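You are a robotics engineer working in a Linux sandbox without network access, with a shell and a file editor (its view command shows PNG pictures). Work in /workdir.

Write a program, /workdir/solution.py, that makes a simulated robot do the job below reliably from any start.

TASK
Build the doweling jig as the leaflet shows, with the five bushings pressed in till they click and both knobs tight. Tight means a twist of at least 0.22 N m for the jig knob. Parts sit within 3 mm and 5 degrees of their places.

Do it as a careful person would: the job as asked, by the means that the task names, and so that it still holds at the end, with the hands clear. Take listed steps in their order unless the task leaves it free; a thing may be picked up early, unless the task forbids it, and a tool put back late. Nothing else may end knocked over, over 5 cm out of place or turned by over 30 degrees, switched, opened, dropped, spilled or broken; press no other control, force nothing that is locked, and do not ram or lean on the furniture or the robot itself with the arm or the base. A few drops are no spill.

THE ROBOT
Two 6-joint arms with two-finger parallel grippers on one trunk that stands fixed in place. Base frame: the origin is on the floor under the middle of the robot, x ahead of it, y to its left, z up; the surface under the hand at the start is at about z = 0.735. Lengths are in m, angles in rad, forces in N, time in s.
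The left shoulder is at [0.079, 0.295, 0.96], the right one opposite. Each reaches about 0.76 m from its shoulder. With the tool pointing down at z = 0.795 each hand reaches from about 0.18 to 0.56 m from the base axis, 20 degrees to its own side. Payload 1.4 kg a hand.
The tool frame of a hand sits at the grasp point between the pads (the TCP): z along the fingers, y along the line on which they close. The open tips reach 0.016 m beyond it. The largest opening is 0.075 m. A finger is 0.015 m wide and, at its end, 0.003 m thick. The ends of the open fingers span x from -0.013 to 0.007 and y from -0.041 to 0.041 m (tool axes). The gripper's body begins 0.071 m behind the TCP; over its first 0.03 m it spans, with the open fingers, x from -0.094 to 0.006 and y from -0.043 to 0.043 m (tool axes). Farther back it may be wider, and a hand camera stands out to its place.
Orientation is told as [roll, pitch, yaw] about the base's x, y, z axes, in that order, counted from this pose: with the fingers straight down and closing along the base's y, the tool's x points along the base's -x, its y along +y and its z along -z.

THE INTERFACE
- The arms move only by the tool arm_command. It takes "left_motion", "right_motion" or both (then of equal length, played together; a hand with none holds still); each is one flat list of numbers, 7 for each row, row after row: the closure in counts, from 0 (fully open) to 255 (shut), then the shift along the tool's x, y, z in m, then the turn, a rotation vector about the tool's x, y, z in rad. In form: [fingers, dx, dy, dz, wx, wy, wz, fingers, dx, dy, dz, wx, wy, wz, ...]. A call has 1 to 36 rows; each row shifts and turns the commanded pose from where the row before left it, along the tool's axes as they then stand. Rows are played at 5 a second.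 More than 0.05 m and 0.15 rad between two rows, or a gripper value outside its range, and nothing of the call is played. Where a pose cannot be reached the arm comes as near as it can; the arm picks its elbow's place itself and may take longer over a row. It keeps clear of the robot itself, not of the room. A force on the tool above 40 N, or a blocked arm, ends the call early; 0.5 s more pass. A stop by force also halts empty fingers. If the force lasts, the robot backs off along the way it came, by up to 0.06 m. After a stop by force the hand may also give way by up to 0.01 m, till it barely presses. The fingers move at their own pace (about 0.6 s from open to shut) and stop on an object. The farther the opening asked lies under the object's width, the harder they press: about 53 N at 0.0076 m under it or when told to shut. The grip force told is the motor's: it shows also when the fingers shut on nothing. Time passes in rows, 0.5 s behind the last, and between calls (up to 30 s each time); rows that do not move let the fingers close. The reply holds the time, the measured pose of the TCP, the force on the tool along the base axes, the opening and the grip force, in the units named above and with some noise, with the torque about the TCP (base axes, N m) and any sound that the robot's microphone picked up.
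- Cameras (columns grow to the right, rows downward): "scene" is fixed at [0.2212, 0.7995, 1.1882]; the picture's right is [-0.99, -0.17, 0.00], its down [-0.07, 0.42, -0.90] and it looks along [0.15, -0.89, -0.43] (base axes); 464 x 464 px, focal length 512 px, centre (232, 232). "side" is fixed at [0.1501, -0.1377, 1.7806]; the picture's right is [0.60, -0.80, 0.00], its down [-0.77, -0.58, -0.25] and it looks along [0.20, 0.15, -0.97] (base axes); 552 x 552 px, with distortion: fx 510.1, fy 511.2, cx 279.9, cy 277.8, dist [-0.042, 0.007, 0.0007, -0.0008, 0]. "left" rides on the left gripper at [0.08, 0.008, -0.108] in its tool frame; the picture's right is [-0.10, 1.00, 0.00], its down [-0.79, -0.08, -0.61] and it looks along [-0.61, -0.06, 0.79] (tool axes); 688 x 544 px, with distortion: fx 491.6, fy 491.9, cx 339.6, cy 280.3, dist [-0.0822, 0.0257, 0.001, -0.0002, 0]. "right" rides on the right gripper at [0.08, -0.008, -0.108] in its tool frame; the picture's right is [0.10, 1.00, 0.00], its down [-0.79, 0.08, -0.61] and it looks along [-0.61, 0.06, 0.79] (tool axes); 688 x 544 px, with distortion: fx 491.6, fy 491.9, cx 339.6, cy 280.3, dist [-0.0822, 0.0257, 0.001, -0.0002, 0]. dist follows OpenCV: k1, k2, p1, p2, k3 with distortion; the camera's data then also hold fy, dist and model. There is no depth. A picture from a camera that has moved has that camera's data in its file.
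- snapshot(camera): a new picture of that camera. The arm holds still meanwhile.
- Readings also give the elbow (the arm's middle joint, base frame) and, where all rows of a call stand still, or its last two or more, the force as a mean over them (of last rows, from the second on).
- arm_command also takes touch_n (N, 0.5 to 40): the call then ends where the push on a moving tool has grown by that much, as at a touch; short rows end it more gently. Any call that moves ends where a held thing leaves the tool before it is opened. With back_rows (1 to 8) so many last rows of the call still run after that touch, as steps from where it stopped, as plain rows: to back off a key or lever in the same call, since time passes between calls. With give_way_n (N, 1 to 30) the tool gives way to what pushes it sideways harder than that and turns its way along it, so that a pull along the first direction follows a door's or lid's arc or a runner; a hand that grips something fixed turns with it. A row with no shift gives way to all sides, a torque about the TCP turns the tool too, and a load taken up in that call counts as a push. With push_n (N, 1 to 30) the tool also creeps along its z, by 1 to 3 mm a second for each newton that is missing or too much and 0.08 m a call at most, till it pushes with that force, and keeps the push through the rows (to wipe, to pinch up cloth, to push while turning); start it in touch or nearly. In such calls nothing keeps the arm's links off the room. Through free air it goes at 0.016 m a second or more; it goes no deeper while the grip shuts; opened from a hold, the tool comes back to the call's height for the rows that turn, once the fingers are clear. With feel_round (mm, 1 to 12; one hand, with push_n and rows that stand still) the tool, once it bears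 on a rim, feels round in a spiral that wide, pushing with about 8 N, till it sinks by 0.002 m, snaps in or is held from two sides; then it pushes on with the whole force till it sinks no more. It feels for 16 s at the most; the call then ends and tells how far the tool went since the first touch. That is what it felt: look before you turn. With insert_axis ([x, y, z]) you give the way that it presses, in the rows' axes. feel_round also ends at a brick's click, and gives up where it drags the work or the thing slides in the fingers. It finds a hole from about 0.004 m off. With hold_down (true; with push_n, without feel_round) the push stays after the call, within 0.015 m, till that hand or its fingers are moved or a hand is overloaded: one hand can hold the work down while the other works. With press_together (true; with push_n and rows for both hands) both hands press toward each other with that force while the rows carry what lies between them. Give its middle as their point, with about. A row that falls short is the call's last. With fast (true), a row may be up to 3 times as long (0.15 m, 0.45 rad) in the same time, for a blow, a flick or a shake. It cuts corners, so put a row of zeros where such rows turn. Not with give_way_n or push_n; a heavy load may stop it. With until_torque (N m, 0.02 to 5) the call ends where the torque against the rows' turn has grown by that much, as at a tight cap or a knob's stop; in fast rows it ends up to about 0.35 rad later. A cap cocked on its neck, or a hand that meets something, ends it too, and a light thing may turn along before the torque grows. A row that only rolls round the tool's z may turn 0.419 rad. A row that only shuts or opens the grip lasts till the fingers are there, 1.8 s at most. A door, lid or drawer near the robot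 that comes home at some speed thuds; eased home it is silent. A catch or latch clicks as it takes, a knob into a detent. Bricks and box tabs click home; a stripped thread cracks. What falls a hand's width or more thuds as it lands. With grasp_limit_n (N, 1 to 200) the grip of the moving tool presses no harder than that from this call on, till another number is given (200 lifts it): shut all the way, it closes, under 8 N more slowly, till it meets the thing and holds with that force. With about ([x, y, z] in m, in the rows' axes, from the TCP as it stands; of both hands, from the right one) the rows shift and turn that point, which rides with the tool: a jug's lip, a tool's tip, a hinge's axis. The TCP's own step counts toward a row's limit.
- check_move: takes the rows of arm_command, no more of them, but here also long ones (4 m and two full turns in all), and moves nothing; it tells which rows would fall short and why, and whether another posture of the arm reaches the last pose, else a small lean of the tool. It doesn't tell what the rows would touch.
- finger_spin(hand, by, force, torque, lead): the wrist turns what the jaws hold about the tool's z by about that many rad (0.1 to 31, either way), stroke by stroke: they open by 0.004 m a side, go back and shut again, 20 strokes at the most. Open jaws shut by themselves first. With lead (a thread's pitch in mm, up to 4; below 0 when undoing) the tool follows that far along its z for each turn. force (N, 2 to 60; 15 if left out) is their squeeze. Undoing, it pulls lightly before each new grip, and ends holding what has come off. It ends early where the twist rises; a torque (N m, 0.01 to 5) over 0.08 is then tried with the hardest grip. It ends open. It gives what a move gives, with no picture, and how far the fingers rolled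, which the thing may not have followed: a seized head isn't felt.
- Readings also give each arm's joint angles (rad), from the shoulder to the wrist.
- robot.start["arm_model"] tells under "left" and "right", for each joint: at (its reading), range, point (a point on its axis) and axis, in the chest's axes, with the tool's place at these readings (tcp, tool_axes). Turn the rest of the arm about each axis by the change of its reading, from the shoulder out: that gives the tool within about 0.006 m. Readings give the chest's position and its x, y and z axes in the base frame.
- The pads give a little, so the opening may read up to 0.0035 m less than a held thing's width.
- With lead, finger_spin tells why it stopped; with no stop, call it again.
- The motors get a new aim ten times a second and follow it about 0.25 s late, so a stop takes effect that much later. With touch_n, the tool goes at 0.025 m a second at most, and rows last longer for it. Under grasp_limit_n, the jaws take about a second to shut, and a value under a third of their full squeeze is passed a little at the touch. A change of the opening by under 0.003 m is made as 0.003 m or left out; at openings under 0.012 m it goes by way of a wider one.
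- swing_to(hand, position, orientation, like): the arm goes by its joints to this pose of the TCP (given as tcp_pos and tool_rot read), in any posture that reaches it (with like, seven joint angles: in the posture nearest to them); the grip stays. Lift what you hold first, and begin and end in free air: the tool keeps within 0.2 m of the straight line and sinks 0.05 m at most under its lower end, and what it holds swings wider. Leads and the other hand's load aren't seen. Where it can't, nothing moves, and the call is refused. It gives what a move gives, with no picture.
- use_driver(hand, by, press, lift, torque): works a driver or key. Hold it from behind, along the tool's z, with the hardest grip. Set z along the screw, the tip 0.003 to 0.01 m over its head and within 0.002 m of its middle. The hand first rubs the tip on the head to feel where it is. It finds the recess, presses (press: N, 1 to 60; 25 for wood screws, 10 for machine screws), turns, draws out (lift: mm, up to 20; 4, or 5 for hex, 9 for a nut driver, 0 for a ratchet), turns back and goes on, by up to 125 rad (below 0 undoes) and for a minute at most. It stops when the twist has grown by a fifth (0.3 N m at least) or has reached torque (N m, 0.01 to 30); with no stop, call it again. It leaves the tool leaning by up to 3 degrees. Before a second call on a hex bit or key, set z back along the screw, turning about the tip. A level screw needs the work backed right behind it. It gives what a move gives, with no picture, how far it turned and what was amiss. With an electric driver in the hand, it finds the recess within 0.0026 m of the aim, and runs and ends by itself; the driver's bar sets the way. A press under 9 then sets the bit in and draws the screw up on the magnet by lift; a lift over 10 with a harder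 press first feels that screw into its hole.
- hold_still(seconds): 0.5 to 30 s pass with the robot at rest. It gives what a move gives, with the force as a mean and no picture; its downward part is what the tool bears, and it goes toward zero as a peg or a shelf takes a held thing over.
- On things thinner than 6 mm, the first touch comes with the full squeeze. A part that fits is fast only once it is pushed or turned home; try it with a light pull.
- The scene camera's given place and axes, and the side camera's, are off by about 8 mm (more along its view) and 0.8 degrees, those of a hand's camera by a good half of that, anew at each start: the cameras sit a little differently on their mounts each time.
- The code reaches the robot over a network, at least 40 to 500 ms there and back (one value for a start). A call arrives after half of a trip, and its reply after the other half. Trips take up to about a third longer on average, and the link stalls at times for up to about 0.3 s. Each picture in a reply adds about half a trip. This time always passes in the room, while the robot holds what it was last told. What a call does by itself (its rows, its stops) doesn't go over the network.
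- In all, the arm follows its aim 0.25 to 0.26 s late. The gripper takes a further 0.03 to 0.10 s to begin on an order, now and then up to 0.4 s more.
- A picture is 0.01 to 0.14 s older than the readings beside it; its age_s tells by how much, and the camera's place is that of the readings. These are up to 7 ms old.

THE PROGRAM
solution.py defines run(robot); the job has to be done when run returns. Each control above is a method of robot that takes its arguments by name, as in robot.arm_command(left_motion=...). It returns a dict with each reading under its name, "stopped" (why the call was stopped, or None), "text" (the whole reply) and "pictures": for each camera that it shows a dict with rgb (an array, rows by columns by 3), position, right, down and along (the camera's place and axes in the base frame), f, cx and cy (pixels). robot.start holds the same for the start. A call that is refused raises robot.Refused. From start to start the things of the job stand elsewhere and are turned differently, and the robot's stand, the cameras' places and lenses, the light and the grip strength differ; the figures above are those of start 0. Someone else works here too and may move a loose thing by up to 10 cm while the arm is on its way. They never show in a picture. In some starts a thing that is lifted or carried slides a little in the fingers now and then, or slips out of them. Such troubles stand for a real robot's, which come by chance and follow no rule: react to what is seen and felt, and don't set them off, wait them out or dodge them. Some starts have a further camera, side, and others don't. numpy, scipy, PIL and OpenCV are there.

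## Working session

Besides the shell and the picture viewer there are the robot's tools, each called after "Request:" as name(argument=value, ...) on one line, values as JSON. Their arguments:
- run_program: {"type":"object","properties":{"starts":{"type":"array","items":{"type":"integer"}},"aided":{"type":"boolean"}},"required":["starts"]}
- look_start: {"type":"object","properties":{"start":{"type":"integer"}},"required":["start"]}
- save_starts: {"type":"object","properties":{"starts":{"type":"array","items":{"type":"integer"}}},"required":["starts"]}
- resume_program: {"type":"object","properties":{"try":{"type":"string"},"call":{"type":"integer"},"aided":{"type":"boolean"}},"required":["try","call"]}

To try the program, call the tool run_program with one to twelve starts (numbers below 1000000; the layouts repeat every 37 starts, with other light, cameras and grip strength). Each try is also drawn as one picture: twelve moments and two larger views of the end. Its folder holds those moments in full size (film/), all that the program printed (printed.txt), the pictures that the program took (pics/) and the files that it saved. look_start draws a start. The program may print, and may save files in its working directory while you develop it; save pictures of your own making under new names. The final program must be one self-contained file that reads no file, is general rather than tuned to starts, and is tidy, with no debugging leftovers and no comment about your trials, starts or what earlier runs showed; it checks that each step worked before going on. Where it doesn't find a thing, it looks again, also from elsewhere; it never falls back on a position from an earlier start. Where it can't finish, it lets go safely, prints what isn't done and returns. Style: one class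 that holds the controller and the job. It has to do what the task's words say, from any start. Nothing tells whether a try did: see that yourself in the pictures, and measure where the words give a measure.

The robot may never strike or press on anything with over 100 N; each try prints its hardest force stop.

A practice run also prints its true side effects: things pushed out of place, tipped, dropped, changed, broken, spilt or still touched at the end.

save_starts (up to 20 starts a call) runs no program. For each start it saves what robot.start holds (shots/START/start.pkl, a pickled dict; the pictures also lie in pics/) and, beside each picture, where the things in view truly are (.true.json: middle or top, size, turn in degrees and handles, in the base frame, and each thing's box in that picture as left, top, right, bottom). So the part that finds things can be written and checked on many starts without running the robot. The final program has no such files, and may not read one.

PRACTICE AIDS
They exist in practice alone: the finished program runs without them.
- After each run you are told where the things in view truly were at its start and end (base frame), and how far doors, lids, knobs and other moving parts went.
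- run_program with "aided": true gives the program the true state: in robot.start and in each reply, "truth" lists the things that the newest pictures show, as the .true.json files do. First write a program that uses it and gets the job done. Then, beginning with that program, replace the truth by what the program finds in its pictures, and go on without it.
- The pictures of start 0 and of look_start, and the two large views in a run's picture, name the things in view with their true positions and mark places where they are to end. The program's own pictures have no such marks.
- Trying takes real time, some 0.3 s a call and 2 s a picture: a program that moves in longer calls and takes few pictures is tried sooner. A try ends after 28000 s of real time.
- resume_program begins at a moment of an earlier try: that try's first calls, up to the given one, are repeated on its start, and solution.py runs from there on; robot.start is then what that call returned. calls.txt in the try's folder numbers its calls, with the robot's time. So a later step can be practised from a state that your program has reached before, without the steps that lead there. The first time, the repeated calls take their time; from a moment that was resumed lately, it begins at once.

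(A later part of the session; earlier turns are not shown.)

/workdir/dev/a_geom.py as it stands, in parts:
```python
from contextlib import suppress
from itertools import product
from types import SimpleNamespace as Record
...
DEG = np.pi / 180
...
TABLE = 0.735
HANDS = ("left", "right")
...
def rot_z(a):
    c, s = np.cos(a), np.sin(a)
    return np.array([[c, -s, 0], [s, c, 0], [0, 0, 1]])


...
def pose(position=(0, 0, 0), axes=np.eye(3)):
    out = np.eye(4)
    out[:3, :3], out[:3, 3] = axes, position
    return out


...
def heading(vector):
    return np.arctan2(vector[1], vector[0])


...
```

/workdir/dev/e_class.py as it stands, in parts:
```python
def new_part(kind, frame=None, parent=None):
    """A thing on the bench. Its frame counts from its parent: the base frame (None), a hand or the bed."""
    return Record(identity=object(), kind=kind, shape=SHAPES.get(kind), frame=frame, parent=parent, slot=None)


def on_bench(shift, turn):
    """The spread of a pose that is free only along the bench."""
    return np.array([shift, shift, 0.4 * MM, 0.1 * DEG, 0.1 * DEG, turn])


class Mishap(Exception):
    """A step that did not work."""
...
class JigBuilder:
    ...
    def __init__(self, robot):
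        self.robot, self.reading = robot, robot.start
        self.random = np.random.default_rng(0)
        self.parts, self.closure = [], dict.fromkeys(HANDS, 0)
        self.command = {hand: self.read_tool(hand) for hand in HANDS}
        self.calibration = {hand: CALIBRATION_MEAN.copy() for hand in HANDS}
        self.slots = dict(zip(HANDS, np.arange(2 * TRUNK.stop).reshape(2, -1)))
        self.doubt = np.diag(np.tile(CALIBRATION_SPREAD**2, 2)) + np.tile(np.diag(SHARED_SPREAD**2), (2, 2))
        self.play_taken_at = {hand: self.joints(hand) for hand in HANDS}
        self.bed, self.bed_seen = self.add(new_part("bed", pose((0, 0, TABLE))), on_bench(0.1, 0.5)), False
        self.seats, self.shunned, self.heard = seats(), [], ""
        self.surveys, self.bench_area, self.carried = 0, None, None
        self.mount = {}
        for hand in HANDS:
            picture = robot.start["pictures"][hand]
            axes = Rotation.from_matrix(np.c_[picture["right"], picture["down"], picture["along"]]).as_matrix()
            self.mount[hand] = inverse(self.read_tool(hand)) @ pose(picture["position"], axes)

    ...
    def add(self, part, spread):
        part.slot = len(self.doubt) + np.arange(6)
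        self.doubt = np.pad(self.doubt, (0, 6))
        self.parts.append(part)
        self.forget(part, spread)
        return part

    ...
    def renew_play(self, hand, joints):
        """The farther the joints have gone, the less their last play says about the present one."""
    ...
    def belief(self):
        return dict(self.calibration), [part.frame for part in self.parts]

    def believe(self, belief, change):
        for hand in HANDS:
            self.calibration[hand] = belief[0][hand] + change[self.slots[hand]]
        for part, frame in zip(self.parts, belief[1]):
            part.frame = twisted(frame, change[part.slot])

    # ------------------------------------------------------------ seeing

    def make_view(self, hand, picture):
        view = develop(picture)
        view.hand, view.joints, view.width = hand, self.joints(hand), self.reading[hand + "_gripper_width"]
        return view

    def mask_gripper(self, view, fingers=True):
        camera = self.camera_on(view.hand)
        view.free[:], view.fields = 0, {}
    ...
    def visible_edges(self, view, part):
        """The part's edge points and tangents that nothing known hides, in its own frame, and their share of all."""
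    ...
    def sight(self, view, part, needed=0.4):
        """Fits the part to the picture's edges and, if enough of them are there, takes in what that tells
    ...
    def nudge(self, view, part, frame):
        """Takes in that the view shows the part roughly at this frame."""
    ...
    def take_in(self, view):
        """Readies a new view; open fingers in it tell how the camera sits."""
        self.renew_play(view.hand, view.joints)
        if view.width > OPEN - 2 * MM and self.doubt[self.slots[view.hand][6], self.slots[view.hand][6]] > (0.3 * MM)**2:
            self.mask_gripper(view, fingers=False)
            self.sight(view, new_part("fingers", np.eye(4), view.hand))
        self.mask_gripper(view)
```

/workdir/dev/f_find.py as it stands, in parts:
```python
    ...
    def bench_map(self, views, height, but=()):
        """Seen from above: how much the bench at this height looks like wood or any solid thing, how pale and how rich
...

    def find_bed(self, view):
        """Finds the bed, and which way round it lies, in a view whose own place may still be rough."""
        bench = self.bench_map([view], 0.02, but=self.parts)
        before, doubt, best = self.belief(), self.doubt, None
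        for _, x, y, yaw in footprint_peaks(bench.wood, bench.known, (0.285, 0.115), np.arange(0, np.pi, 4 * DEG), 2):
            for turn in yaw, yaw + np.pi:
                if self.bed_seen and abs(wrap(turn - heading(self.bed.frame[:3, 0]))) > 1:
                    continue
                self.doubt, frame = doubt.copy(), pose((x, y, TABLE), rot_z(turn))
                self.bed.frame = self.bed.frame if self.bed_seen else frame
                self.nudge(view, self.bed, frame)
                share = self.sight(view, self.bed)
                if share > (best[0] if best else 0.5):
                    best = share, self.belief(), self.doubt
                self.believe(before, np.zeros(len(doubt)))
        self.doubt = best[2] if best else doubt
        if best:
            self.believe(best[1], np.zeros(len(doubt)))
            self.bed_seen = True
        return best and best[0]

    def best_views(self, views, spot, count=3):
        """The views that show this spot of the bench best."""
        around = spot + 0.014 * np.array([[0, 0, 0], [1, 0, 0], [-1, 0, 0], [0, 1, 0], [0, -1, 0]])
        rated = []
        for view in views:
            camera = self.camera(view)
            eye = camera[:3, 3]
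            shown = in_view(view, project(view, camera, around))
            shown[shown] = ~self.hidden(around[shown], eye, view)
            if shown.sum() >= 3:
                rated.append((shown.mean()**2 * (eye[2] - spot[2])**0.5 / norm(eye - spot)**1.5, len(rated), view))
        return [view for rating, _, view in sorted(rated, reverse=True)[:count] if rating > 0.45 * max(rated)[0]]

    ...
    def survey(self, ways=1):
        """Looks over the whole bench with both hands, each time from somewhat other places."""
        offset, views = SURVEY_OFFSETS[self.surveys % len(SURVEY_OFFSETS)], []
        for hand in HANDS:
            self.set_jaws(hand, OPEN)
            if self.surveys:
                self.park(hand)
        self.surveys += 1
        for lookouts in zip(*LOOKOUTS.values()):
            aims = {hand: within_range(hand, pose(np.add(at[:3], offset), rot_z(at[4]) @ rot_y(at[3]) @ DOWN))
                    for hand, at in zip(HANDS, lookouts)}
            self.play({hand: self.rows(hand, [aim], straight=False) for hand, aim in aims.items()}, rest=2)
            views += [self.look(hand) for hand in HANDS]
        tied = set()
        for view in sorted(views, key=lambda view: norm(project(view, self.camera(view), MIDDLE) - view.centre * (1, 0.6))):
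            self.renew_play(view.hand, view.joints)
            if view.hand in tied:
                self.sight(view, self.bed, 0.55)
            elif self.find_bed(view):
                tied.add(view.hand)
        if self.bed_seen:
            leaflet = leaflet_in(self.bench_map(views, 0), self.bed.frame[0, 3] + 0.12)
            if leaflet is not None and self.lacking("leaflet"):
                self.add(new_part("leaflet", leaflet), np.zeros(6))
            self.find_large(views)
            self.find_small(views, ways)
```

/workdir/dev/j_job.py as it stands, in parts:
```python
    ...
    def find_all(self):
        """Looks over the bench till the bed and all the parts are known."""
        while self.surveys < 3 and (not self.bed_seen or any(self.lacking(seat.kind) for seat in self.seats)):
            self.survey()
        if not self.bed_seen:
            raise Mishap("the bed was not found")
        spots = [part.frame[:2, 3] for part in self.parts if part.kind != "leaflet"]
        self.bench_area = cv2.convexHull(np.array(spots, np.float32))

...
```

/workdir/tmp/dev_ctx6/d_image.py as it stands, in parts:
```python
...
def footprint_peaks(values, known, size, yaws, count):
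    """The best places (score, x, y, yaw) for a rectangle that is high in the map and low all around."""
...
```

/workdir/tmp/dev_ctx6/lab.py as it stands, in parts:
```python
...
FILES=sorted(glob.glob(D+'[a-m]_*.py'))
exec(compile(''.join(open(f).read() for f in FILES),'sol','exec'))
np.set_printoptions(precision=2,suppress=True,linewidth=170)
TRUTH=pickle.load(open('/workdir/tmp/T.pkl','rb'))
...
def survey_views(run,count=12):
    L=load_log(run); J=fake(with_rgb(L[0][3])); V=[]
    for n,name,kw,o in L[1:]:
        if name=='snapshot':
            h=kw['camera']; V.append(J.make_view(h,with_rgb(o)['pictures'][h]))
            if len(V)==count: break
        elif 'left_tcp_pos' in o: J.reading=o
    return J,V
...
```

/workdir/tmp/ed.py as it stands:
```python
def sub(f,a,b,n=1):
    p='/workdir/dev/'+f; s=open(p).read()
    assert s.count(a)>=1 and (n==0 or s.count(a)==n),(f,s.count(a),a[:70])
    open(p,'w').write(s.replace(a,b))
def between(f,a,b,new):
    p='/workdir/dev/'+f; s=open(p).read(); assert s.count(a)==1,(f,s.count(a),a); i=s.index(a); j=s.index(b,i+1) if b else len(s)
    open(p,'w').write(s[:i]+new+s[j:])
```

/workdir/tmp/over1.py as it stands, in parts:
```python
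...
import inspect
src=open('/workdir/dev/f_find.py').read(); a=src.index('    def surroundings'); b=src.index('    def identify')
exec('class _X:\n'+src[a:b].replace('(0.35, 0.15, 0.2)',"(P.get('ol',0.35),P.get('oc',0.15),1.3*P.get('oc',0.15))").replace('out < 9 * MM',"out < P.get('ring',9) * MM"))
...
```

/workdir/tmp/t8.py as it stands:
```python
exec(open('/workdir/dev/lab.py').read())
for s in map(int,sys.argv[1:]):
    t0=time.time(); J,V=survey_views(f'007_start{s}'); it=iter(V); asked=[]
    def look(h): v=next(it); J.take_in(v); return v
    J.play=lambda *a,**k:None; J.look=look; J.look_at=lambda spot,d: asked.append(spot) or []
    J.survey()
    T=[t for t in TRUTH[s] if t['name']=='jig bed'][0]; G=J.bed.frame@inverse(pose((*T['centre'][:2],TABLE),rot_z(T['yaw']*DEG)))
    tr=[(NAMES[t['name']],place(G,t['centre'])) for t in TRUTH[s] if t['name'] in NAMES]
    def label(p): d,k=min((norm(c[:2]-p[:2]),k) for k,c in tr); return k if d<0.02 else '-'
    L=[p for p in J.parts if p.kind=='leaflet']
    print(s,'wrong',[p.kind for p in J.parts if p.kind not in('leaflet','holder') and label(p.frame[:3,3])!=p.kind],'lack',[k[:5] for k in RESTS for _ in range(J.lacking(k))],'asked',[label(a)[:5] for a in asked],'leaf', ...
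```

View /workdir/tmp/m27.png

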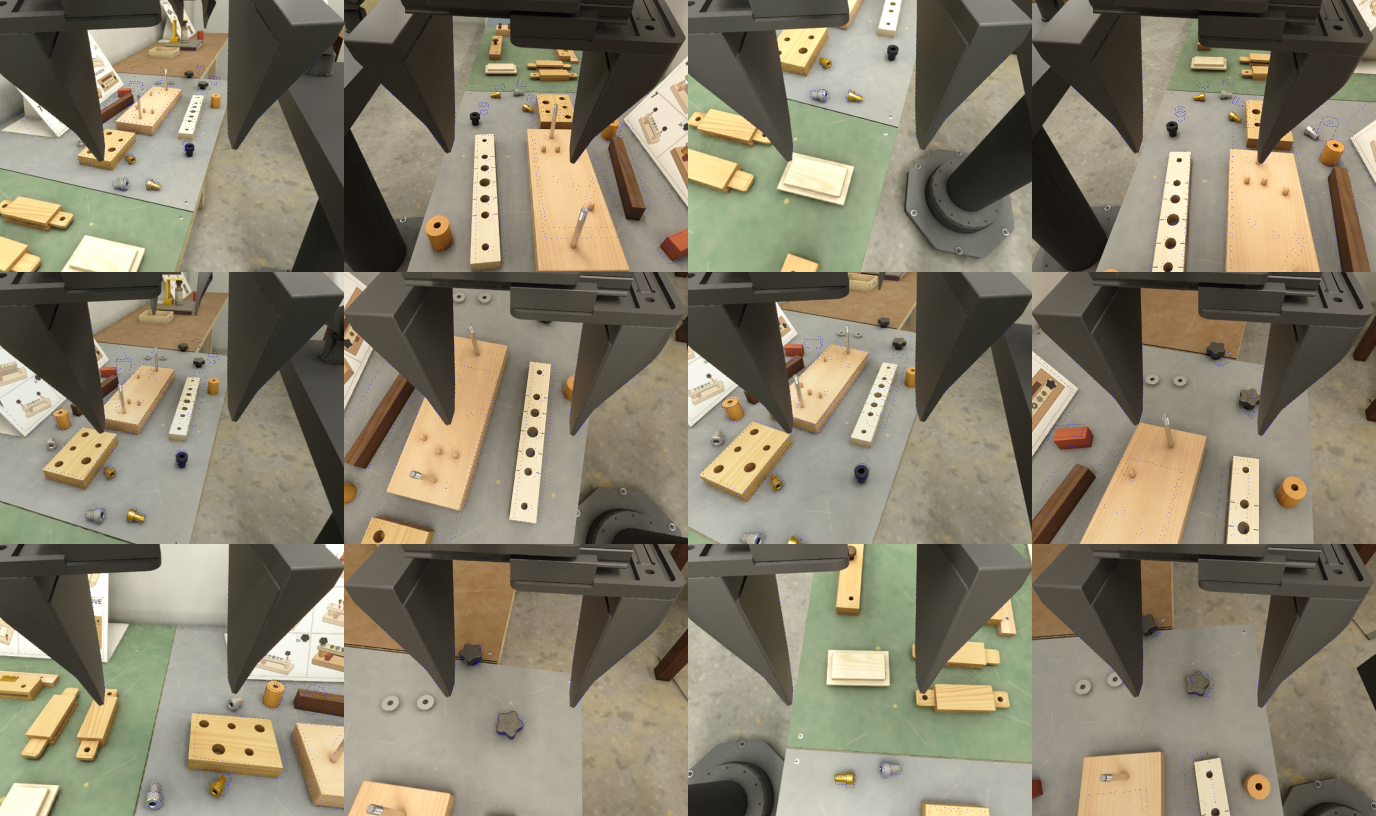

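```bash
cd /workdir; python3 - <<'E'
exec(open('/workdir/tmp/ed.py').read())
between('f_find.py',"    def find_bed(","    def best_views(",'''    def bed_guesses(self, view):
        """The frames at which the bed may lie, by the patches of wood in a view."""
        bench = self.bench_map([view], 0.02, but=self.parts)
        peaks = footprint_peaks(bench.wood, bench.known, (0.285, 0.115), np.arange(0, np.pi, 4 * DEG), 2)
        frames = [pose((x, y, TABLE), rot_z(turn)) for _, x, y, yaw in peaks for turn in (yaw, yaw + np.pi)]
        return [frame for frame in frames if not self.bed_seen or frame[:3, 0] @ self.bed.frame[:3, 0] > 0.5]

    def find_bed(self, views):
        """Finds the bed, and which way round it lies, in the views of one hand, whose own errors may still be unknown.
        Of the guesses that fit one view it keeps the one that the others bear out best."""
        def fit(view):
            self.renew_play(view.hand, view.joints)
            return self.sight(view, self.bed, 0.5), len(self.visible_edges(view, self.bed)[0])

        before, guesses, best = self.memory(), [], (0.55, None)
        for view, frame in [(view, frame) for view in views for frame in self.bed_guesses(view)]:
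            self.bed.frame = self.bed.frame if self.bed_seen else frame
            self.nudge(view, self.bed, frame)
            guesses.append((fit(view), view, self.memory()))
            self.recall(before)
        for first, seen_in, memory in sorted(guesses, key=lambda guess: -guess[0][0] * guess[0][1] / (guess[0][1] + 15))[:5]:
            self.recall(memory)
            shares, counts = np.transpose([first] + [fit(view) for view in views if view is not seen_in])
            if shares @ counts / (counts.sum() + 40) > best[0]:
                best = shares @ counts / (counts.sum() + 40), self.memory()
        self.recall(best[1] or before)
        self.bed_seen |= bool(best[1])
        return bool(best[1])

''')
between('f_find.py',"        tied = set()","            leaflet = leaflet_in",'''        tied = [hand for hand in HANDS[::-1] if self.find_bed([view for view in views if view.hand == hand])]
        views = [view for view in views if view.hand in tied]
        if tied:
''')
sub('e_class.py',"""    # ------------------------------------------------------------ seeing
""","""    def memory(self):
        return deepcopy((self.belief(), self.doubt, self.play_taken_at))

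    def recall(self, memory):
        belief, self.doubt, self.play_taken_at = deepcopy(memory)
        self.believe(belief, np.zeros(len(self.doubt)))

    # ------------------------------------------------------------ seeing
""")
sub('a_geom.py',"from itertools import product","from copy import deepcopy\nfrom itertools import product")
E
cat > tmp/t9.py <<'E'
exec(open('/workdir/dev/lab.py').read().replace("exec(compile(''.join(open(f).read() for f in FILES)","exec(compile(''.join(open(f).read() for f in FILES).replace('            if shares @ counts','            LOG.append((round(shares @ counts / (counts.sum() + 40),2),round(first[0],2),round(heading(self.bed.frame[:3,0])/DEG)))\\n            if shares @ counts')"))
for run in sys.argv[1:]:
    s=int(run.split('start')[1]); J,V=survey_views(run)
    for v in V: J.take_in(v)
    print(run,[(t['centre'],t['yaw']) for t in TRUTH[s] if t['name']=='jig bed'])
    for h in HANDS[::-1]:
        LOG=[]; t=time.time(); J.find_bed([v for v in V if v.hand==h]); print('   ',h,[tuple(map(float,l)) for l in LOG],J.bed.frame[:2,3]*1000,round(time.time()-t),flush=True)
E
export OMP_NUM_THREADS=1 OPENCV_FOR_THREADS_NUM=1; cd runs; A=$(ls -d 007_* 017_* | awk 'NR%2'); B=$(ls -d 007_* 017_* | awk 'NR%2==0'); cd ..; python3 tmp/t9.py $A > tmp/o1 2>&1 & python3 tmp/t9.py $B > tmp/o2 2>&1; wait; cat tmp/o1 tmp/o2
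```

```text
007_start0 [([0.433, -0.066, 0.79], -85.0)]
    right [(0.79, 0.91, -84.0), (0.79, 0.92, -85.0), (0.79, 0.81, -84.0), (0.58, 0.75, 95.0), (0.58, 0.65, 96.0)] [425.12 -64.49] 6
    left [(0.83, 0.9, -85.0), (0.83, 0.9, -85.0), (0.83, 0.92, -85.0), (0.83, 0.85, -85.0), (0.57, 0.54, -81.0)] [425.76 -64.07] 6
007_start13 [([0.482, -0.14, 0.79], -97.0)]
    right [(0.85, 0.93, -96.0), (0.85, 0.92, -96.0), (0.85, 0.91, -96.0), (0.63, 0.7, 84.0), (0.63, 0.71, 84.0)] [ 480.3  -135.91] 6
    left [(0.82, 0.88, -97.0), (0.82, 0.88, -97.0), (0.4, 0.53, -110.0), (0.28, 0.48, -90.0), (0.26, 0.29, -93.0)] [ 482.67 -141.17] 6
007_start20 [([0.482, -0.04, 0.79], -97.0)]
    right [(0.82, 0.94, -97.0), (0.82, 0.94, -96.0), (0.83, 0.93, -99.0), (0.82, 0.85, -96.0), (0.61, 0.75, 84.0)] [498.01 -57.71] 5
    left [(0.82, 0.88, -96.0), (0.82, 0.88, -96.0), (0.83, 0.86, -96.0), (0.48, 0.45, -97.0), (0.29, 0.38, -98.0)] [489.34 -38.88] 6
007_start29 [([0.382, -0.14, 0.79], -97.0)]
    right [(0.8, 0.9, -96.0), (0.8, 0.89, -97.0), (0.8, 0.83, -97.0), (0.42, 0.76, 171.0), (0.45, 0.74, -9.0)] [ 376.05 -143.22] 6
    left [(0.75, 0.86, -97.0), (0.75, 0.81, -97.0), (0.76, 0.81, -97.0), (0.33, 0.42, -104.0), (0.36, 0.33, -100.0)] [ 377.39 -144.37] 5
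007_start30 [([0.481, -0.24, 0.79], -97.0)]
    right [(0.85, 0.93, -98.0), (0.85, 0.91, -95.0), (0.85, 0.84, -96.0), (0.63, 0.69, 83.0), (0.62, 0.64, 85.0)] [ 466.51 -233.03] 7
    left [(0.77, 0.87, -97.0), (0.77, 0.87, -97.0), (0.38, 0.36, -93.0), (0.16, 0.21, -67.0), (0.19, 0.2, -90.0)] [ 469.15 -246.3 ] 6
007_start36 [([0.452, -0.194, 0.79], 76.0)]
    right [(0.83, 0.91, 76.0), (0.83, 0.89, 76.0), (0.63, 0.7, -104.0), (0.63, 0.66, -104.0), (0.47, 0.58, -91.0)] [ 453.05 -195.7 ] 6
    left [(0.81, 0.88, 76.0), (0.81, 0.89, 76.0), (0.81, 0.88, 77.0), (0.22, 0.37, 87.0), (0.25, 0.34, 84.0)] [ 451.66 -189.66] 6
017_start0 [([0.433, -0.066, 0.79], -85.0)]
    right [(0.79, 0.9, -84.0), (0.79, 0.92, -85.0), (0.58, 0.73, 95.0), (0.58, 0.65, 96.0), (0.6, 0.54, -99.0)] [427.49 -65.88] 6
    left [(0.84, 0.9, -85.0), (0.84, 0.92, -85.0), (0.83, 0.9, -85.0), (0.84, 0.87, -85.0), (0.82, 0.85, -85.0)] [426.31 -63.72] 6
017_start14 [([0.432, -0.14, 0.79], -97.0)]
    right [(0.83, 0.9, -95.0), (0.83, 0.92, -95.0), (0.84, 0.9, -96.0), (0.83, 0.89, -96.0), (0.63, 0.76, 84.0)] [ 429.72 -133.11] 6
    left [(0.82, 0.91, -96.0), (0.83, 0.88, -96.0), (0.29, 0.38, -95.0), (0.3, 0.37, -103.0), (0.3, 0.37, -92.0)] [ 430.53 -136.28] 5
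007_start1 [([0.449, -0.211, 0.79], -86.0)]
    right [(0.84, 0.93, -85.0), (0.84, 0.94, -85.0), (0.85, 0.85, -85.0), (0.62, 0.73, 95.0), (0.63, 0.68, 95.0)] [ 443.98 -207.27] 5
    left [(0.76, 0.85, -84.0), (0.57, 0.57, -87.0), (0.42, 0.52, -85.0), (0.2, 0.28, -91.0), (0.18, 0.21, -80.0)] [ 442.04 -198.22] 5
007_start17 [([0.475, -0.201, 0.79], 94.0)]
    right [(0.81, 0.88, 94.0), (0.82, 0.88, 94.0), (0.81, 0.85, 94.0), (0.64, 0.69, -86.0), (0.64, 0.7, -86.0)] [ 481.95 -201.14] 8
    left [(0.8, 0.89, 94.0), (0.79, 0.87, 94.0), (0.29, 0.34, 86.0), (0.26, 0.25, 102.0), (0.24, 0.23, 99.0)] [ 481.85 -200.68] 6
007_start27 [([0.531, -0.24, 0.79], -97.0)]
    right [(0.85, 0.92, -96.0), (0.85, 0.92, -97.0), (0.85, 0.9, -97.0), (0.66, 0.79, 83.0), (0.66, 0.67, 83.0)] [ 521.09 -242.53] 5
    left [(0.8, 0.88, -97.0), (0.49, 0.47, -97.0), (0.27, 0.28, -92.0), (0.24, 0.28, -91.0), (0.25, 0.27, -90.0)] [ 521.76 -247.69] 5
007_start3 [([0.582, -0.09, 0.79], -97.0)]
    right [(0.84, 0.92, -96.0), (0.84, 0.91, -96.0), (0.84, 0.91, -96.0), (0.64, 0.74, 84.0), (0.64, 0.71, 84.0)] [578.58 -89.32] 7
    left [(0.77, 0.93, -95.0), (0.26, 0.46, -91.0), (0.27, 0.39, -94.0), (0.2, 0.28, -74.0), (0.17, 0.22, -93.0)] [574.79 -83.  ] 6
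007_start35 [([0.432, -0.14, 0.79], -97.0)]
    right [(0.84, 0.92, -96.0), (0.83, 0.9, -96.0), (0.83, 0.91, -96.0), (0.61, 0.72, 84.0), (0.61, 0.64, 84.0)] [ 424.32 -133.65] 6
    left [(0.82, 0.89, -97.0), (0.82, 0.87, -97.0), (0.34, 0.45, -100.0), (0.48, 0.38, -99.0), (0.28, 0.28, -87.0)] [ 428.45 -142.04] 6
007_start8 [([0.482, -0.14, 0.79], -97.0)]
    right [(0.85, 0.95, -97.0), (0.85, 0.94, -97.0), (0.85, 0.92, -97.0), (0.85, 0.88, -98.0), (0.63, 0.68, 83.0)] [ 488.25 -152.18] 6
    left [(0.81, 0.88, -95.0), (0.81, 0.86, -95.0), (0.81, 0.85, -95.0), (0.33, 0.51, -97.0), (0.47, 0.42, -92.0)] [ 481.27 -130.94] 6
017_start1 [([0.449, -0.211, 0.79], -86.0)]
    right [(0.84, 0.94, -85.0), (0.83, 0.92, -85.0), (0.84, 0.84, -85.0), (0.63, 0.72, 95.0), (0.62, 0.66, 95.0)] [ 444.58 -209.2 ] 6
    left [(0.75, 0.9, -84.0), (0.75, 0.84, -84.0), (0.2, 0.28, -91.0), (0.16, 0.23, -76.0), (0.16, 0.23, -71.0)] [ 441.85 -197.05] 5
017_start20 [([0.482, -0.04, 0.79], -97.0)]
    right [(0.82, 0.94, -97.0), (0.83, 0.93, -98.0), (0.83, 0.87, -96.0), (0.62, 0.7, 83.0), (0.61, 0.75, 84.0)] [497.81 -56.62] 5
    left [(0.82, 0.88, -96.0), (0.82, 0.87, -96.0), (0.82, 0.83, -96.0), (0.32, 0.47, -98.0), (0.46, 0.44, -96.0)] [490.09 -39.32] 5
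```

```bash
cd /workdir; python3 - <<'E'
exec(open('/workdir/tmp/ed.py').read())
sub('f_find.py',"[], (0.55, None)","[], (0.68, None)")
sub('f_find.py',"""        return [frame for frame in frames if not self.bed_seen or frame[:3, 0] @ self.bed.frame[:3, 0] > 0.5]""","""        return [frame for frame in frames + [self.bed.frame] if frame[:3, 0] @ self.bed.frame[:3, 0] > 0.5] if self.tied else frames""")
sub('f_find.py',"self.bed.frame if self.bed_seen else frame","self.bed.frame if self.tied else frame")
sub('f_find.py',"""        self.bed_seen |= bool(best[1])
        return bool(best[1])
""","""        if best[1]:
            self.tied.add(views[0].hand)
""")
sub('f_find.py',"""        tied = [hand for hand in HANDS[::-1] if self.find_bed([view for view in views if view.hand == hand])]
        views = [view for view in views if view.hand in tied]
        if tied:
""","""        for hand in HANDS[::-1]:
            self.find_bed([view for view in views if view.hand == hand])
        views = [view for view in views if view.hand in self.tied]
        if views:
""")
sub('e_class.py',"""self.bed, self.bed_seen = self.add(new_part("bed", pose((0, 0, TABLE))), on_bench(0.1, 0.5)), False""","""self.bed, self.tied = self.add(new_part("bed", pose((0, 0, TABLE))), on_bench(0.1, 0.5)), set()""")
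sub('j_job.py',"(not self.bed_seen or any(","(len(self.tied) < 2 or any(")
sub('j_job.py',"""        if not self.bed_seen:
            raise Mishap("the bed was not found")""","""        if len(self.tied) < 2:
            raise Mishap("the bed was not found")""")
E
grep -n bed_seen dev/*.py; export OMP_NUM_THREADS=1 OPENCV_FOR_THREADS_NUM=1; (python3 tmp/t8.py 27 3 8 17 > tmp/o1 2>&1 &  python3 tmp/t8.py 36 29 30 35 > tmp/o2 2>&1; wait); cat tmp/o1 tmp/o2; ./mk.sh x_full
```

```text
27 wrong [] lack [] asked [] leaf (array([ 0.24, -0.03]), -4) 31
3 wrong [] lack [] asked [] leaf (array([0.24, 0.04]), -2) 25
8 wrong [] lack [] asked [] leaf (array([0.24, 0.09]), 2) 29
17 wrong [] lack [] asked [] leaf (array([ 0.26, -0.04]), -6) 36
36 wrong [] lack ['mediu'] asked ['mediu', '-', '-', '-', '-'] leaf (array([ 0.23, -0.04]), -4) 43
29 wrong [] lack ['mediu'] asked ['mediu', '-', '-'] leaf (array([ 0.26, -0.04]), -7) 31
30 wrong [] lack [] asked [] leaf (array([ 0.24, -0.14]), -9) 28
35 wrong [] lack [] asked [] leaf (array([0.24, 0.  ]), 0) 35
```

Request:
run_program(starts=[2,5,9,14], aided=true)

```text
start 2: the program ran to its end; ended at 1430 s after 891 calls; force stops 0; side effects: none; picture: runs/018_start2/film.png
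truly, at the start (base frame, m): jig bed middle [0.482, -0.04, 0.79], turned -97.0 degrees; jig fence middle [0.587, -0.126, 0.751], turned 90.0 degrees; jig stop middle [0.382, -0.26, 0.749], turned 151.0 degrees; guide bar middle [0.313, 0.03, 0.745], turned -105.0 degrees; turned spacer middle [0.417, 0.197, 0.755], turned 11.0 degrees; thick jig washer middle [0.618, 0.002, 0.739], turned -108.0 degrees; turned spacer middle [0.339, 0.208, 0.755], turned -7.0 degrees; thick jig washer middle [0.481, -0.298, 0.739], turned 121.0 degrees; small drill bushing middle [0.471, 0.311, 0.743], turned -127.0 degrees; medium drill bushing middle [0.624, 0.194, 0.744], turned -8.0 degrees; large drill bushing middle [0.338, 0.285, 0.748], turned 95.0 degrees; medium drill bushing middle [0.403, 0.135, 0.744], turned -77.0 degrees; small drill bushing middle [0.626, 0.255, 0.743], turned 89.0 degrees; jig knob middle [0.461, -0.232, 0.748], turned 119.0 degrees; jig knob middle [0.335, -0.154, 0.748], turned 180.0 degrees; bushing holder middle [0.528, 0.193, 0.748], turned -97.0 degrees
truly, at the end (base frame, m): jig bed middle [0.48, -0.041, 0.79], turned -97.0 degrees; jig fence middle [0.508, -0.044, 0.783], turned 83.0 degrees; jig stop middle [0.474, 0.03, 0.781], turned 83.0 degrees; guide bar middle [0.473, -0.04, 0.817], turned -97.0 degrees; turned spacer middle [0.459, -0.149, 0.787], turned -2.0 degrees; thick jig washer middle [0.46, -0.149, 0.831], turned -85.0 degrees; turned spacer middle [0.486, 0.07, 0.787], turned -106.0 degrees; thick jig washer middle [0.486, 0.069, 0.831], turned -148.0 degrees; small drill bushing middle [0.48, 0.022, 0.824], turned -144.0 degrees; medium drill bushing middle [0.477, -0.007, 0.824], turned -143.0 degrees; large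 drill bushing middle [0.473, -0.04, 0.824], turned 162.0 degrees; medium drill bushing middle [0.469, -0.072, 0.824], turned -172.0 degrees; small drill bushing middle [0.465, -0.101, 0.824], turned -179.0 degrees; jig knob middle [0.459, -0.149, 0.848], turned 66.0 degrees; jig knob middle [0.486, 0.07, 0.848], turned -114.0 degrees; raised panel middle [0.416, 0.46, 0.746], turned -93.0 degrees
-0.04  0.43] [ 0.03 -0.    3.11]
[820 1316s]   stroke 179/180 F0 [0.06] [(0.79, -97.0), (0.85, 30.0), (0.848, -115.0)]
[830 1334s]   stroke 179/180 F12 [0.05, 0.1, 0.07, 0.06] [(0.79, -97.0), (0.85, -150.0), (0.848, -115.0)]
[840 1352s]   stroke 180/180 F12 [0.0, 0.09, 0.06, 0.06] [(0.79, -97.0), (0.849, 29.0), (0.848, -115.0)]
[842 1354s]   sight bed 0.86 in tool [ 0.51 -1.01  0.12] [ 0.09  0.04 -0.07]
[842 1354s]   sight spacer 0.00 in tool [0. 0. 0.] [0. 0. 0.]
[842 1354s]   sight spacer 0.83 in tool [ 0.23 -0.15  0.13] [-0.05 -0.17 -0.16]
[842 1354s]   sight bar 0.77 in tool [-0.6   0.6  -0.33] [0.18 0.26 0.25]
[842 1354s]   sight knob 0.81 in tool [ 0.02 -0.01  0.12] [0.06 0.01 4.5 ]
[851 1371s]   stroke 179/180 F12 [0.06, 0.05, 0.09, 0.06] [(0.79, -97.0), (0.848, -152.0), (0.848, -114.0)]
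[861 1388s]   ! arm_command stopped in row 6 (right hand): the torque grew by the amount asked; the commanded pose is now the measured one ['stopped in row 6 (right hand): the torque grew by the amount asked; the commanded pose is now the measured one']
[862 1389s]   stroke 124/180 F12 [0.05, 0.07, np.float64(0.26)] [(0.79, -97.0), (0.848, 81.0), (0.848, -114.0)]
[864 1391s]   sight bed 0.89 in tool [ 0.95 -1.39  0.18] [0.07 0.19 0.12]
[864 1391s]   sight spacer 0.00 in tool [0. 0. 0.] [0. 0. 0.]
[864 1391s]   sight spacer 0.89 in tool [0.17 0.23 0.02] [ 0.06 -0.03  0.09]
[864 1391s]   sight bar 0.71 in tool [-0.28 -0.15 -0.89] [-0.16  0.26  0.06]
[864 1391s]   sight knob 0.84 in tool [-0.03  0.1   0.51] [0.06 0.05 4.19]
[878 1411s]   stroke 23/45 F22 [0.18, 0.2, 0.27, 0.09, 0.26, 0.44, 0.38, 0.41, 0.51] [(0.79, -97.0), (0.848, 68.0), (0.848, -114.0)]
[880 1412s]   sight bed 0.91 in tool [1.   3.09 0.39] [-0.37 -0.07  0.05]
[880 1412s]   sight spacer 0.00 in tool [0. 0. 0.] [0. 0. 0.]
[880 1412s]   sight spacer 0.71 in tool [-0.15  0.25 -0.66] [0.2  0.23 0.07]
[880 1412s]   sight bar 0.64 in tool [ 0.15 -0.18  0.16] [-0.14 -0.23  0.  ]
[880 1412s]   sight knob 0.90 in tool [-0.04  0.13  0.7 ] [ 0.24  0.18 -9.24]
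[887 1422s]   stroke 2/45 F22 [0.22, 0.59] [(0.79, -97.0), (0.848, 66.0), (0.848, -114.0)]
[889 1423s]   sight bed 0.94 in tool [-0.5   1.42  0.38] [-0.19  0.   -0.04]
[889 1423s]   sight spacer 0.00 in tool [0. 0. 0.] [0. 0. 0.]
[889 1423s]   sight spacer 0.59 in tool [0. 0. 0.] [0. 0. 0.]
[889 1423s]   sight bar 0.80 in tool [ 0.02  0.14 -0.17] [ 0.1  -0.06 -0.  ]
[889 1423s]   sight knob 0.85 in tool [0.09 0.03 0.64] [ 0.01 -0.04 -0.12]
The jig is built.

start 5: the program ran to its end; ended at 1196 s after 753 calls; force stops 1, the hardest at 42 N; side effects: none; picture: runs/018_start5/film.png
truly, at the start (base frame, m): jig bed middle [0.482, -0.09, 0.79], turned -97.0 degrees; jig fence middle [0.615, -0.073, 0.751], turned -91.0 degrees; jig stop middle [0.284, -0.221, 0.749], turned 3.0 degrees; guide bar middle [0.338, -0.038, 0.745], turned -98.0 degrees; turned spacer middle [0.333, 0.151, 0.755], turned 179.0 degrees; thick jig washer middle [0.583, -0.287, 0.739], turned -61.0 degrees; turned spacer middle [0.669, 0.236, 0.755], turned 42.0 degrees; thick jig washer middle [0.285, -0.347, 0.739], turned 4.0 degrees; small drill bushing middle [0.595, 0.059, 0.743], turned -180.0 degrees; medium drill bushing middle [0.441, 0.161, 0.744], turned -18.0 degrees; large drill bushing middle [0.408, 0.114, 0.748], turned -90.0 degrees; medium drill bushing middle [0.686, 0.119, 0.744], turned -5.0 degrees; small drill bushing middle [0.41, 0.26, 0.743], turned -116.0 degrees; jig knob middle [0.488, -0.31, 0.748], turned -104.0 degrees; jig knob middle [0.363, -0.302, 0.748], turned 143.0 degrees; bushing holder middle [0.528, 0.143, 0.748], turned -97.0 degrees
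truly, at the end (base frame, m): jig bed middle [0.482, -0.09, 0.79], turned -97.0 degrees; jig fence middle [0.509, -0.094, 0.783], turned -96.0 degrees; jig stop middle [0.475, -0.019, 0.781], turned -97.0 degrees; guide bar middle [0.474, -0.089, 0.817], turned -96.0 degrees; turned spacer middle [0.486, 0.02, 0.787], turned 84.0 degrees; thick jig washer middle [0.583, -0.287, 0.739], turned -61.0 degrees; turned spacer middle [0.461, -0.199, 0.787], turned -40.0 degrees; thick jig washer middle [0.285, -0.347, 0.739], turned 4.0 degrees; small drill bushing middle [0.595, 0.059, 0.743], turned -180.0 degrees; medium drill bushing middle [0.478, -0.056, 0.824], turned -153.0 degrees; large drill bushing middle [0.474, -0.089, 0.824], turned 159.0 degrees; medium drill bushing middle [0.473, -0.118, 0.836], turned -176.0 degrees; small drill bushing middle [0.481, -0.027, 0.824], turned 129.0 degrees; jig knob middle [0.488, -0.31, 0.748], turned -104.0 degrees; jig knob middle [0.363, -0.302, 0.748], turned 143.0 degrees; raised panel middle [0.416, 0.41, 0.746], turned -93.0 degrees
]
[542 779s]   look_at [ 0.36 -0.22  0.73] 0.2 ['right']
[545 783s]   look_at [ 0.36 -0.02  0.73] 0.2 ['right']
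[545 783s]    sightings [ 0.23 -0.11] [('medium', 0.21), ('medium', 0.06)]
[548 786s]   look_at [ 0.24 -0.09  0.74] 0.1 ['right']
[571 835s]   look_at [ 0.35 -0.44  0.74] 0.1 ['right']
[571 835s]    sightings [ 0.35 -0.44] [('medium', 0.23), ('medium', -0.27)]
[575 841s]   look_at [0.36 0.39 0.74] 0.1 ['left']
[578 845s]   look_at [0.27 0.19 0.74] 0.1 ['left']
[578 845s]    sightings [0.27 0.19] [('medium', 0.26), ('medium', 0.06)]
[578 845s] survey 91 s real; lacking ['medium bushing']
Trying again: no medium bushing was found.
[578 845s] MISHAP no medium bushing was found
[603 893s]   look_at [ 0.28 -0.35  0.75] 0.1 ['right']
[606 897s]   look_at [ 0.24 -0.02  0.74] 0.1 ['right']
[610 903s]   look_at [0.3  0.3  0.74] 0.1 ['left']
[610 903s] survey 81 s real; lacking ['medium bushing']
Trying again: no medium bushing was found.
[610 903s] MISHAP no medium bushing was found
[635 958s]   look_at [0.43 0.39 0.74] 0.1 ['left']
[638 964s]   look_at [0.65 0.06 0.75] 0.1 ['left']
[638 964s] survey 86 s real; lacking ['medium bushing']
Trying again: no medium bushing was found.
[638 964s] MISHAP no medium bushing was found
[663 1019s]   look_at [ 0.28 -0.34  0.75] 0.1 ['right']
[663 1019s] survey 82 s real; lacking ['medium bushing']
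Trying again: no medium bushing was found.
[663 1019s] MISHAP no medium bushing was found
[688 1073s]   look_at [ 0.35 -0.44  0.74] 0.1 ['right']
[692 1080s]   look_at [0.36 0.4  0.74] 0.1 ['left']
[692 1080s]    sightings [0.36 0.4 ] [('medium', 0.24), ('medium', 0.1)]
[695 1083s]   look_at [0.27 0.19 0.74] 0.1 ['left']
[695 1083s]    sightings [0.27 0.19] [('medium', 0.33), ('medium', 0.05)]
[695 1083s] survey 90 s real; lacking ['medium bushing']
Trying again: no medium bushing was found.
[695 1083s] MISHAP no medium bushing was found
[720 1131s]   look_at [ 0.28 -0.35  0.75] 0.1 ['right']
[724 1136s]   look_at [0.3  0.3  0.74] 0.1 ['left']
[724 1136s] survey 75 s real; lacking ['medium bushing']
Trying again: no medium bushing was found.
[724 1136s] MISHAP no medium bushing was found
[749 1189s]   look_at [0.43 0.39 0.74] 0.1 ['left']
[749 1189s]    sightings [0.43 0.39] [('medium', 0.23), ('medium', 0.01)]
[752 1193s]   look_at [0.5  0.06 0.74] 0.1 ['left']
[752 1193s] survey 92 s real; lacking ['medium bushing']
Stopped: no medium bushing was found.
Not done: medium bushing, small bushing, washer, washer, knob, knob.

start 9: the program ran to its end; ended at 1390 s after 823 calls; force stops 1, the hardest at 40 N; side effects: none; picture: runs/018_start9/film.png
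truly, at the start (base frame, m): jig bed middle [0.382, -0.04, 0.79], turned -97.0 degrees; jig fence middle [0.527, -0.068, 0.751], turned 80.0 degrees; jig stop middle [0.452, -0.286, 0.749], turned -127.0 degrees; guide bar middle [0.252, -0.031, 0.745], turned -90.0 degrees; turned spacer middle [0.322, 0.283, 0.755], turned -58.0 degrees; thick jig washer middle [0.262, -0.236, 0.739], turned 143.0 degrees; turned spacer middle [0.263, 0.141, 0.755], turned 102.0 degrees; thick jig washer middle [0.222, -0.313, 0.739], turned 106.0 degrees; small drill bushing middle [0.536, 0.059, 0.743], turned 1.0 degrees; medium drill bushing middle [0.286, 0.191, 0.744], turned -32.0 degrees; large drill bushing middle [0.337, 0.193, 0.748], turned 107.0 degrees; medium drill bushing middle [0.537, 0.228, 0.744], turned 145.0 degrees; small drill bushing middle [0.233, 0.271, 0.743], turned -158.0 degrees; jig knob middle [0.325, -0.318, 0.748], turned -49.0 degrees; jig knob middle [0.188, -0.071, 0.748], turned -120.0 degrees; bushing holder middle [0.428, 0.193, 0.748], turned -97.0 degrees
truly, at the end (base frame, m): jig bed middle [0.383, -0.042, 0.79], turned -98.0 degrees; jig fence middle [0.411, -0.045, 0.783], turned 82.0 degrees; jig stop middle [0.378, 0.03, 0.781], turned -98.0 degrees; guide bar middle [0.375, -0.041, 0.817], turned -98.0 degrees; turned spacer middle [0.36, -0.15, 0.787], turned -106.0 degrees; thick jig washer middle [0.391, 0.068, 0.831], turned -60.0 degrees; turned spacer middle [0.391, 0.069, 0.787], turned 4.0 degrees; thick jig washer middle [0.36, -0.149, 0.831], turned 90.0 degrees; small drill bushing middle [0.366, -0.102, 0.824], turned 33.0 degrees; medium drill bushing middle [0.379, -0.008, 0.824], turned -44.0 degrees;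 large drill bushing middle [0.375, -0.041, 0.824], turned 25.0 degrees; medium drill bushing middle [0.37, -0.074, 0.824], turned -39.0 degrees; small drill bushing middle [0.383, 0.02, 0.824], turned 52.0 degrees; jig knob middle [0.39, 0.068, 0.848], turned -63.0 degrees; jig knob middle [0.36, -0.15, 0.848], turned 9.0 degrees; raised panel middle [0.316, 0.46, 0.746], turned -93.0 degrees
, 2.0)]
[758 1268s]   stroke 179/180 F0 [0.04] [(0.79, -97.0), (0.848, -62.0), (0.851, -177.0)]
[760 1269s]   sight bed 0.88 in tool [ 0.02 -0.34  0.21] [0.05 0.01 0.08]
[760 1269s]   sight spacer 0.00 in tool [0. 0. 0.] [0. 0. 0.]
[760 1269s]   sight spacer 0.74 in tool [-0.05  0.11 -0.39] [-0.    0.11 -0.01]
[760 1269s]   sight bar 0.89 in tool [-0.19  0.02  0.3 ] [-0.01 -0.05  0.07]
[760 1269s]   sight knob 0.80 in tool [ 0.02 -0.12 -0.06] [-0.05  0.03 -0.41]
[765 1283s]   stroke 179/180 F0 [0.02] [(0.79, -97.0), (0.848, -62.0), (0.85, 5.0)]
[775 1303s]   stroke 179/180 F12 [0.04, 0.07, 0.04, 0.04] [(0.79, -97.0), (0.848, -62.0), (0.85, -174.0)]
[785 1323s]   stroke 179/180 F12 [0.09, 0.03, 0.0, 0.03] [(0.79, -97.0), (0.848, -62.0), (0.849, 8.0)]
[787 1324s]   sight bed 0.89 in tool [ 0.4  -0.43  0.2 ] [0.05 0.03 0.01]
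[787 1324s]   sight spacer 0.00 in tool [0. 0. 0.] [0. 0. 0.]
[787 1324s]   sight spacer 0.76 in tool [-0.08  0.06 -0.38] [-0.02  0.11  0.06]
[787 1324s]   sight bar 0.88 in tool [-0.06 -0.08  0.55] [ 0.02 -0.1  -0.02]
[787 1324s]   sight knob 0.85 in tool [ 0.04 -0.03 -0.04] [-0.03  0.01  0.2 ]
[796 1344s]   stroke 179/180 F12 [0.06, 0.08, 0.07, 0.01] [(0.79, -97.0), (0.848, -62.0), (0.848, -172.0)]
[805 1361s]   ! arm_command stopped in row 6 (right hand): the torque grew by the amount asked; the commanded pose is now the measured one ['stopped in row 6 (right hand): the torque grew by the amount asked; the commanded pose is now the measured one']
[806 1362s]   stroke 172/180 F12 [0.07, 0.02, 0.09, np.float64(0.24000000000000002)] [(0.79, -98.0), (0.848, -63.0), (0.848, 17.0)]
[808 1364s]   sight bed 0.88 in tool [-1.19  0.46  0.  ] [-0.02  0.01  0.88]
[808 1364s]   sight spacer 0.00 in tool [0. 0. 0.] [0. 0. 0.]
[808 1364s]   sight spacer 0.82 in tool [ 0.08  0.11 -0.99] [-0.09  0.14  0.07]
[808 1364s]   sight bar 0.88 in tool [-0.13 -0.05  0.97] [ 0.07 -0.13 -0.  ]
[808 1364s]   sight knob 0.83 in tool [-0.06 -0.04  0.62] [-0.05  0.03 -2.76]
[819 1382s]   stroke 13/45 F22 [0.12, 0.3, 0.26, 0.27, 0.41, 0.57] [(0.79, -98.0), (0.848, -63.0), (0.848, 9.0)]
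[821 1383s]   sight bed 0.92 in tool [ 1.18 -0.61 -0.09] [-0.12  0.    0.5 ]
[821 1383s]   sight spacer 0.00 in tool [0. 0. 0.] [0. 0. 0.]
[821 1383s]   sight spacer 0.76 in tool [ 0.01  0.11 -0.04] [ 0.06 -0.    0.01]
[821 1383s]   sight bar 0.81 in tool [-0.09  0.34 -0.1 ] [0.26 0.02 0.  ]
[821 1383s]   sight knob 0.66 in tool [-0.05 -0.04  0.27] [ 0.03  0.06 -4.33]
The jig is built.

start 14: the program ran to its end; ended at 1131 s after 781 calls; force stops 0; side effects: none; picture: runs/018_start14/film.png
truly, at the start (base frame, m): jig bed middle [0.432, -0.14, 0.79], turned -97.0 degrees; jig fence middle [0.541, -0.19, 0.751], turned -101.0 degrees; jig stop middle [0.515, -0.325, 0.749], turned 111.0 degrees; guide bar middle [0.312, -0.127, 0.745], turned -98.0 degrees; turned spacer middle [0.293, 0.1, 0.755], turned -123.0 degrees; thick jig washer middle [0.254, -0.371, 0.739], turned -139.0 degrees; turned spacer middle [0.243, -0.005, 0.755], turned -150.0 degrees; thick jig washer middle [0.279, -0.307, 0.739], turned 39.0 degrees; small drill bushing middle [0.307, 0.035, 0.743], turned 173.0 degrees; medium drill bushing middle [0.611, 0.075, 0.744], turned -76.0 degrees; large drill bushing middle [0.359, 0.065, 0.748], turned -27.0 degrees; medium drill bushing middle [0.322, 0.199, 0.744], turned 60.0 degrees; small drill bushing middle [0.536, 0.174, 0.743], turned -151.0 degrees; jig knob middle [0.238, -0.211, 0.748], turned 2.0 degrees; jig knob middle [0.342, -0.401, 0.748], turned -25.0 degrees; bushing holder middle [0.511, 0.089, 0.748], turned -88.0 degrees
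truly, at the end (base frame, m): jig bed middle [0.432, -0.14, 0.79], turned -97.0 degrees; jig fence middle [0.459, -0.143, 0.783], turned -96.0 degrees; jig stop middle [0.424, -0.069, 0.781], turned 83.0 degrees; guide bar middle [0.424, -0.139, 0.817], turned -97.0 degrees; turned spacer middle [0.437, -0.03, 0.787], turned -179.0 degrees; thick jig washer middle [0.254, -0.371, 0.739], turned -139.0 degrees; turned spacer middle [0.412, -0.249, 0.787], turned 104.0 degrees; thick jig washer middle [0.279, -0.307, 0.739], turned 39.0 degrees; small drill bushing middle [0.431, -0.077, 0.824], turned 98.0 degrees; medium drill bushing middle [0.441, -0.091, 0.836], turned -125.0 degrees; large drill bushing middle [0.359, 0.065, 0.748], turned -27.0 degrees; medium drill bushing middle [0.27, -0.457, 0.748], turned -62.0 degrees; small drill bushing middle [0.536, 0.174, 0.743], turned -151.0 degrees; jig knob middle [0.238, -0.211, 0.748], turned 2.0 degrees; jig knob middle [0.342, -0.401, 0.748], turned -25.0 degrees; raised panel middle [0.366, 0.36, 0.746], turned -93.0 degrees
 0.2 ['right']
[694 983s]    sightings [0.36 0.1 ] [('medium', 0.25), ('medium', -1.0)]
[697 988s]   look_at [0.36 0.09 0.74] 0.1 ['right']
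[701 998s]   look_at [0.53 0.   0.73] 0.2 ['left']
[705 1005s]   look_at [ 0.53 -0.2   0.73] 0.2 ['right']
[705 1005s]    sightings [ 0.35 -0.27] [('medium', 0.4), ('medium', 0.2)]
[708 1009s]   look_at [ 0.36 -0.28  0.74] 0.1 ['right']
[711 1012s]   look_at [ 0.33 -0.2   0.73] 0.2 ['right']
[714 1016s]   look_at [0.33 0.   0.73] 0.2 ['right']
[714 1016s]    sightings [ 0.2  -0.08] [('medium', 0.24), ('medium', 0.09)]
[717 1019s]   look_at [ 0.21 -0.07  0.74] 0.1 ['right']
[736 1041s]   found medium bushing 0.57 [ 279.2  -445.29  750.92]
[740 1077s]   look_at [0.32 0.35 0.74] 0.1 ['left']
[743 1079s]   look_at [0.32 0.38 0.74] 0.1 ['left']
[743 1079s] survey 109 s real; lacking ['medium bushing']
[743 1079s] plan medium bushing right cost 0.0 stage False lean 0>0 roll 0 aslant 0 0s
[747 1087s]   refind medium bushing 0.26 TRUE [0.27, -0.455, 0.748] y-62.0 t180
[747 1087s]   picked medium bushing width 41.9/20 0.3
Trying again: the medium bushing is not where it was.
[747 1087s] MISHAP the medium bushing is not where it was
[752 1092s]   look_at [ 0.28 -0.45  0.73] 0.2 ['right']
[752 1092s]    sightings [ 0.28 -0.45] [('medium', 0.98), ('medium', 0.34)]
[752 1092s]   sight medium bushing 0.78 in tool [-0.47  0.44  1.81] [-0.13 -0.2  -0.04]
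[752 1092s]   found medium bushing 0.98 [ 275.86 -450.31  750.64]
[752 1092s]    sightings [ 0.17 -0.37] [('medium', 0.33), ('medium', 0.25)]
[755 1096s]   look_at [ 0.18 -0.36  0.74] 0.1 ['right']
[758 1100s]   look_at [ 0.38 -0.35  0.73] 0.2 ['right']
[761 1104s]   look_at [ 0.38 -0.55  0.73] 0.2 ['right']
[761 1104s]    sightings [ 0.24 -0.48] [('medium', 0.23), ('medium', 0.03)]
[764 1108s]   look_at [ 0.23 -0.49  0.74] 0.1 ['right']
[764 1108s]    sightings [ 0.23 -0.49] [('medium', 0.28), ('medium', -0.09)]
[767 1111s]   look_at [ 0.18 -0.55  0.73] 0.2 ['right']
[770 1116s]   look_at [ 0.18 -0.35  0.73] 0.2 ['right']
[770 1116s] plan medium bushing right cost 0.0 stage False lean 0>0 roll 0 aslant 0 0s
[773 1122s]   sight medium bushing 0.44 in tool [ 0.25 -0.09 -0.18] [ 0.09 -0.06  0.  ]
[773 1122s]   refind medium bushing 0.3 TRUE [0.27, -0.455, 0.748] y-62.0 t180
[780 1129s]   picked medium bushing width 27.7/20 0.0
Stopped: the fingers did not get the medium bushing squarely.
Not done: medium bushing, large bushing, medium bushing, small bushing, washer, washer, knob, knob.
```

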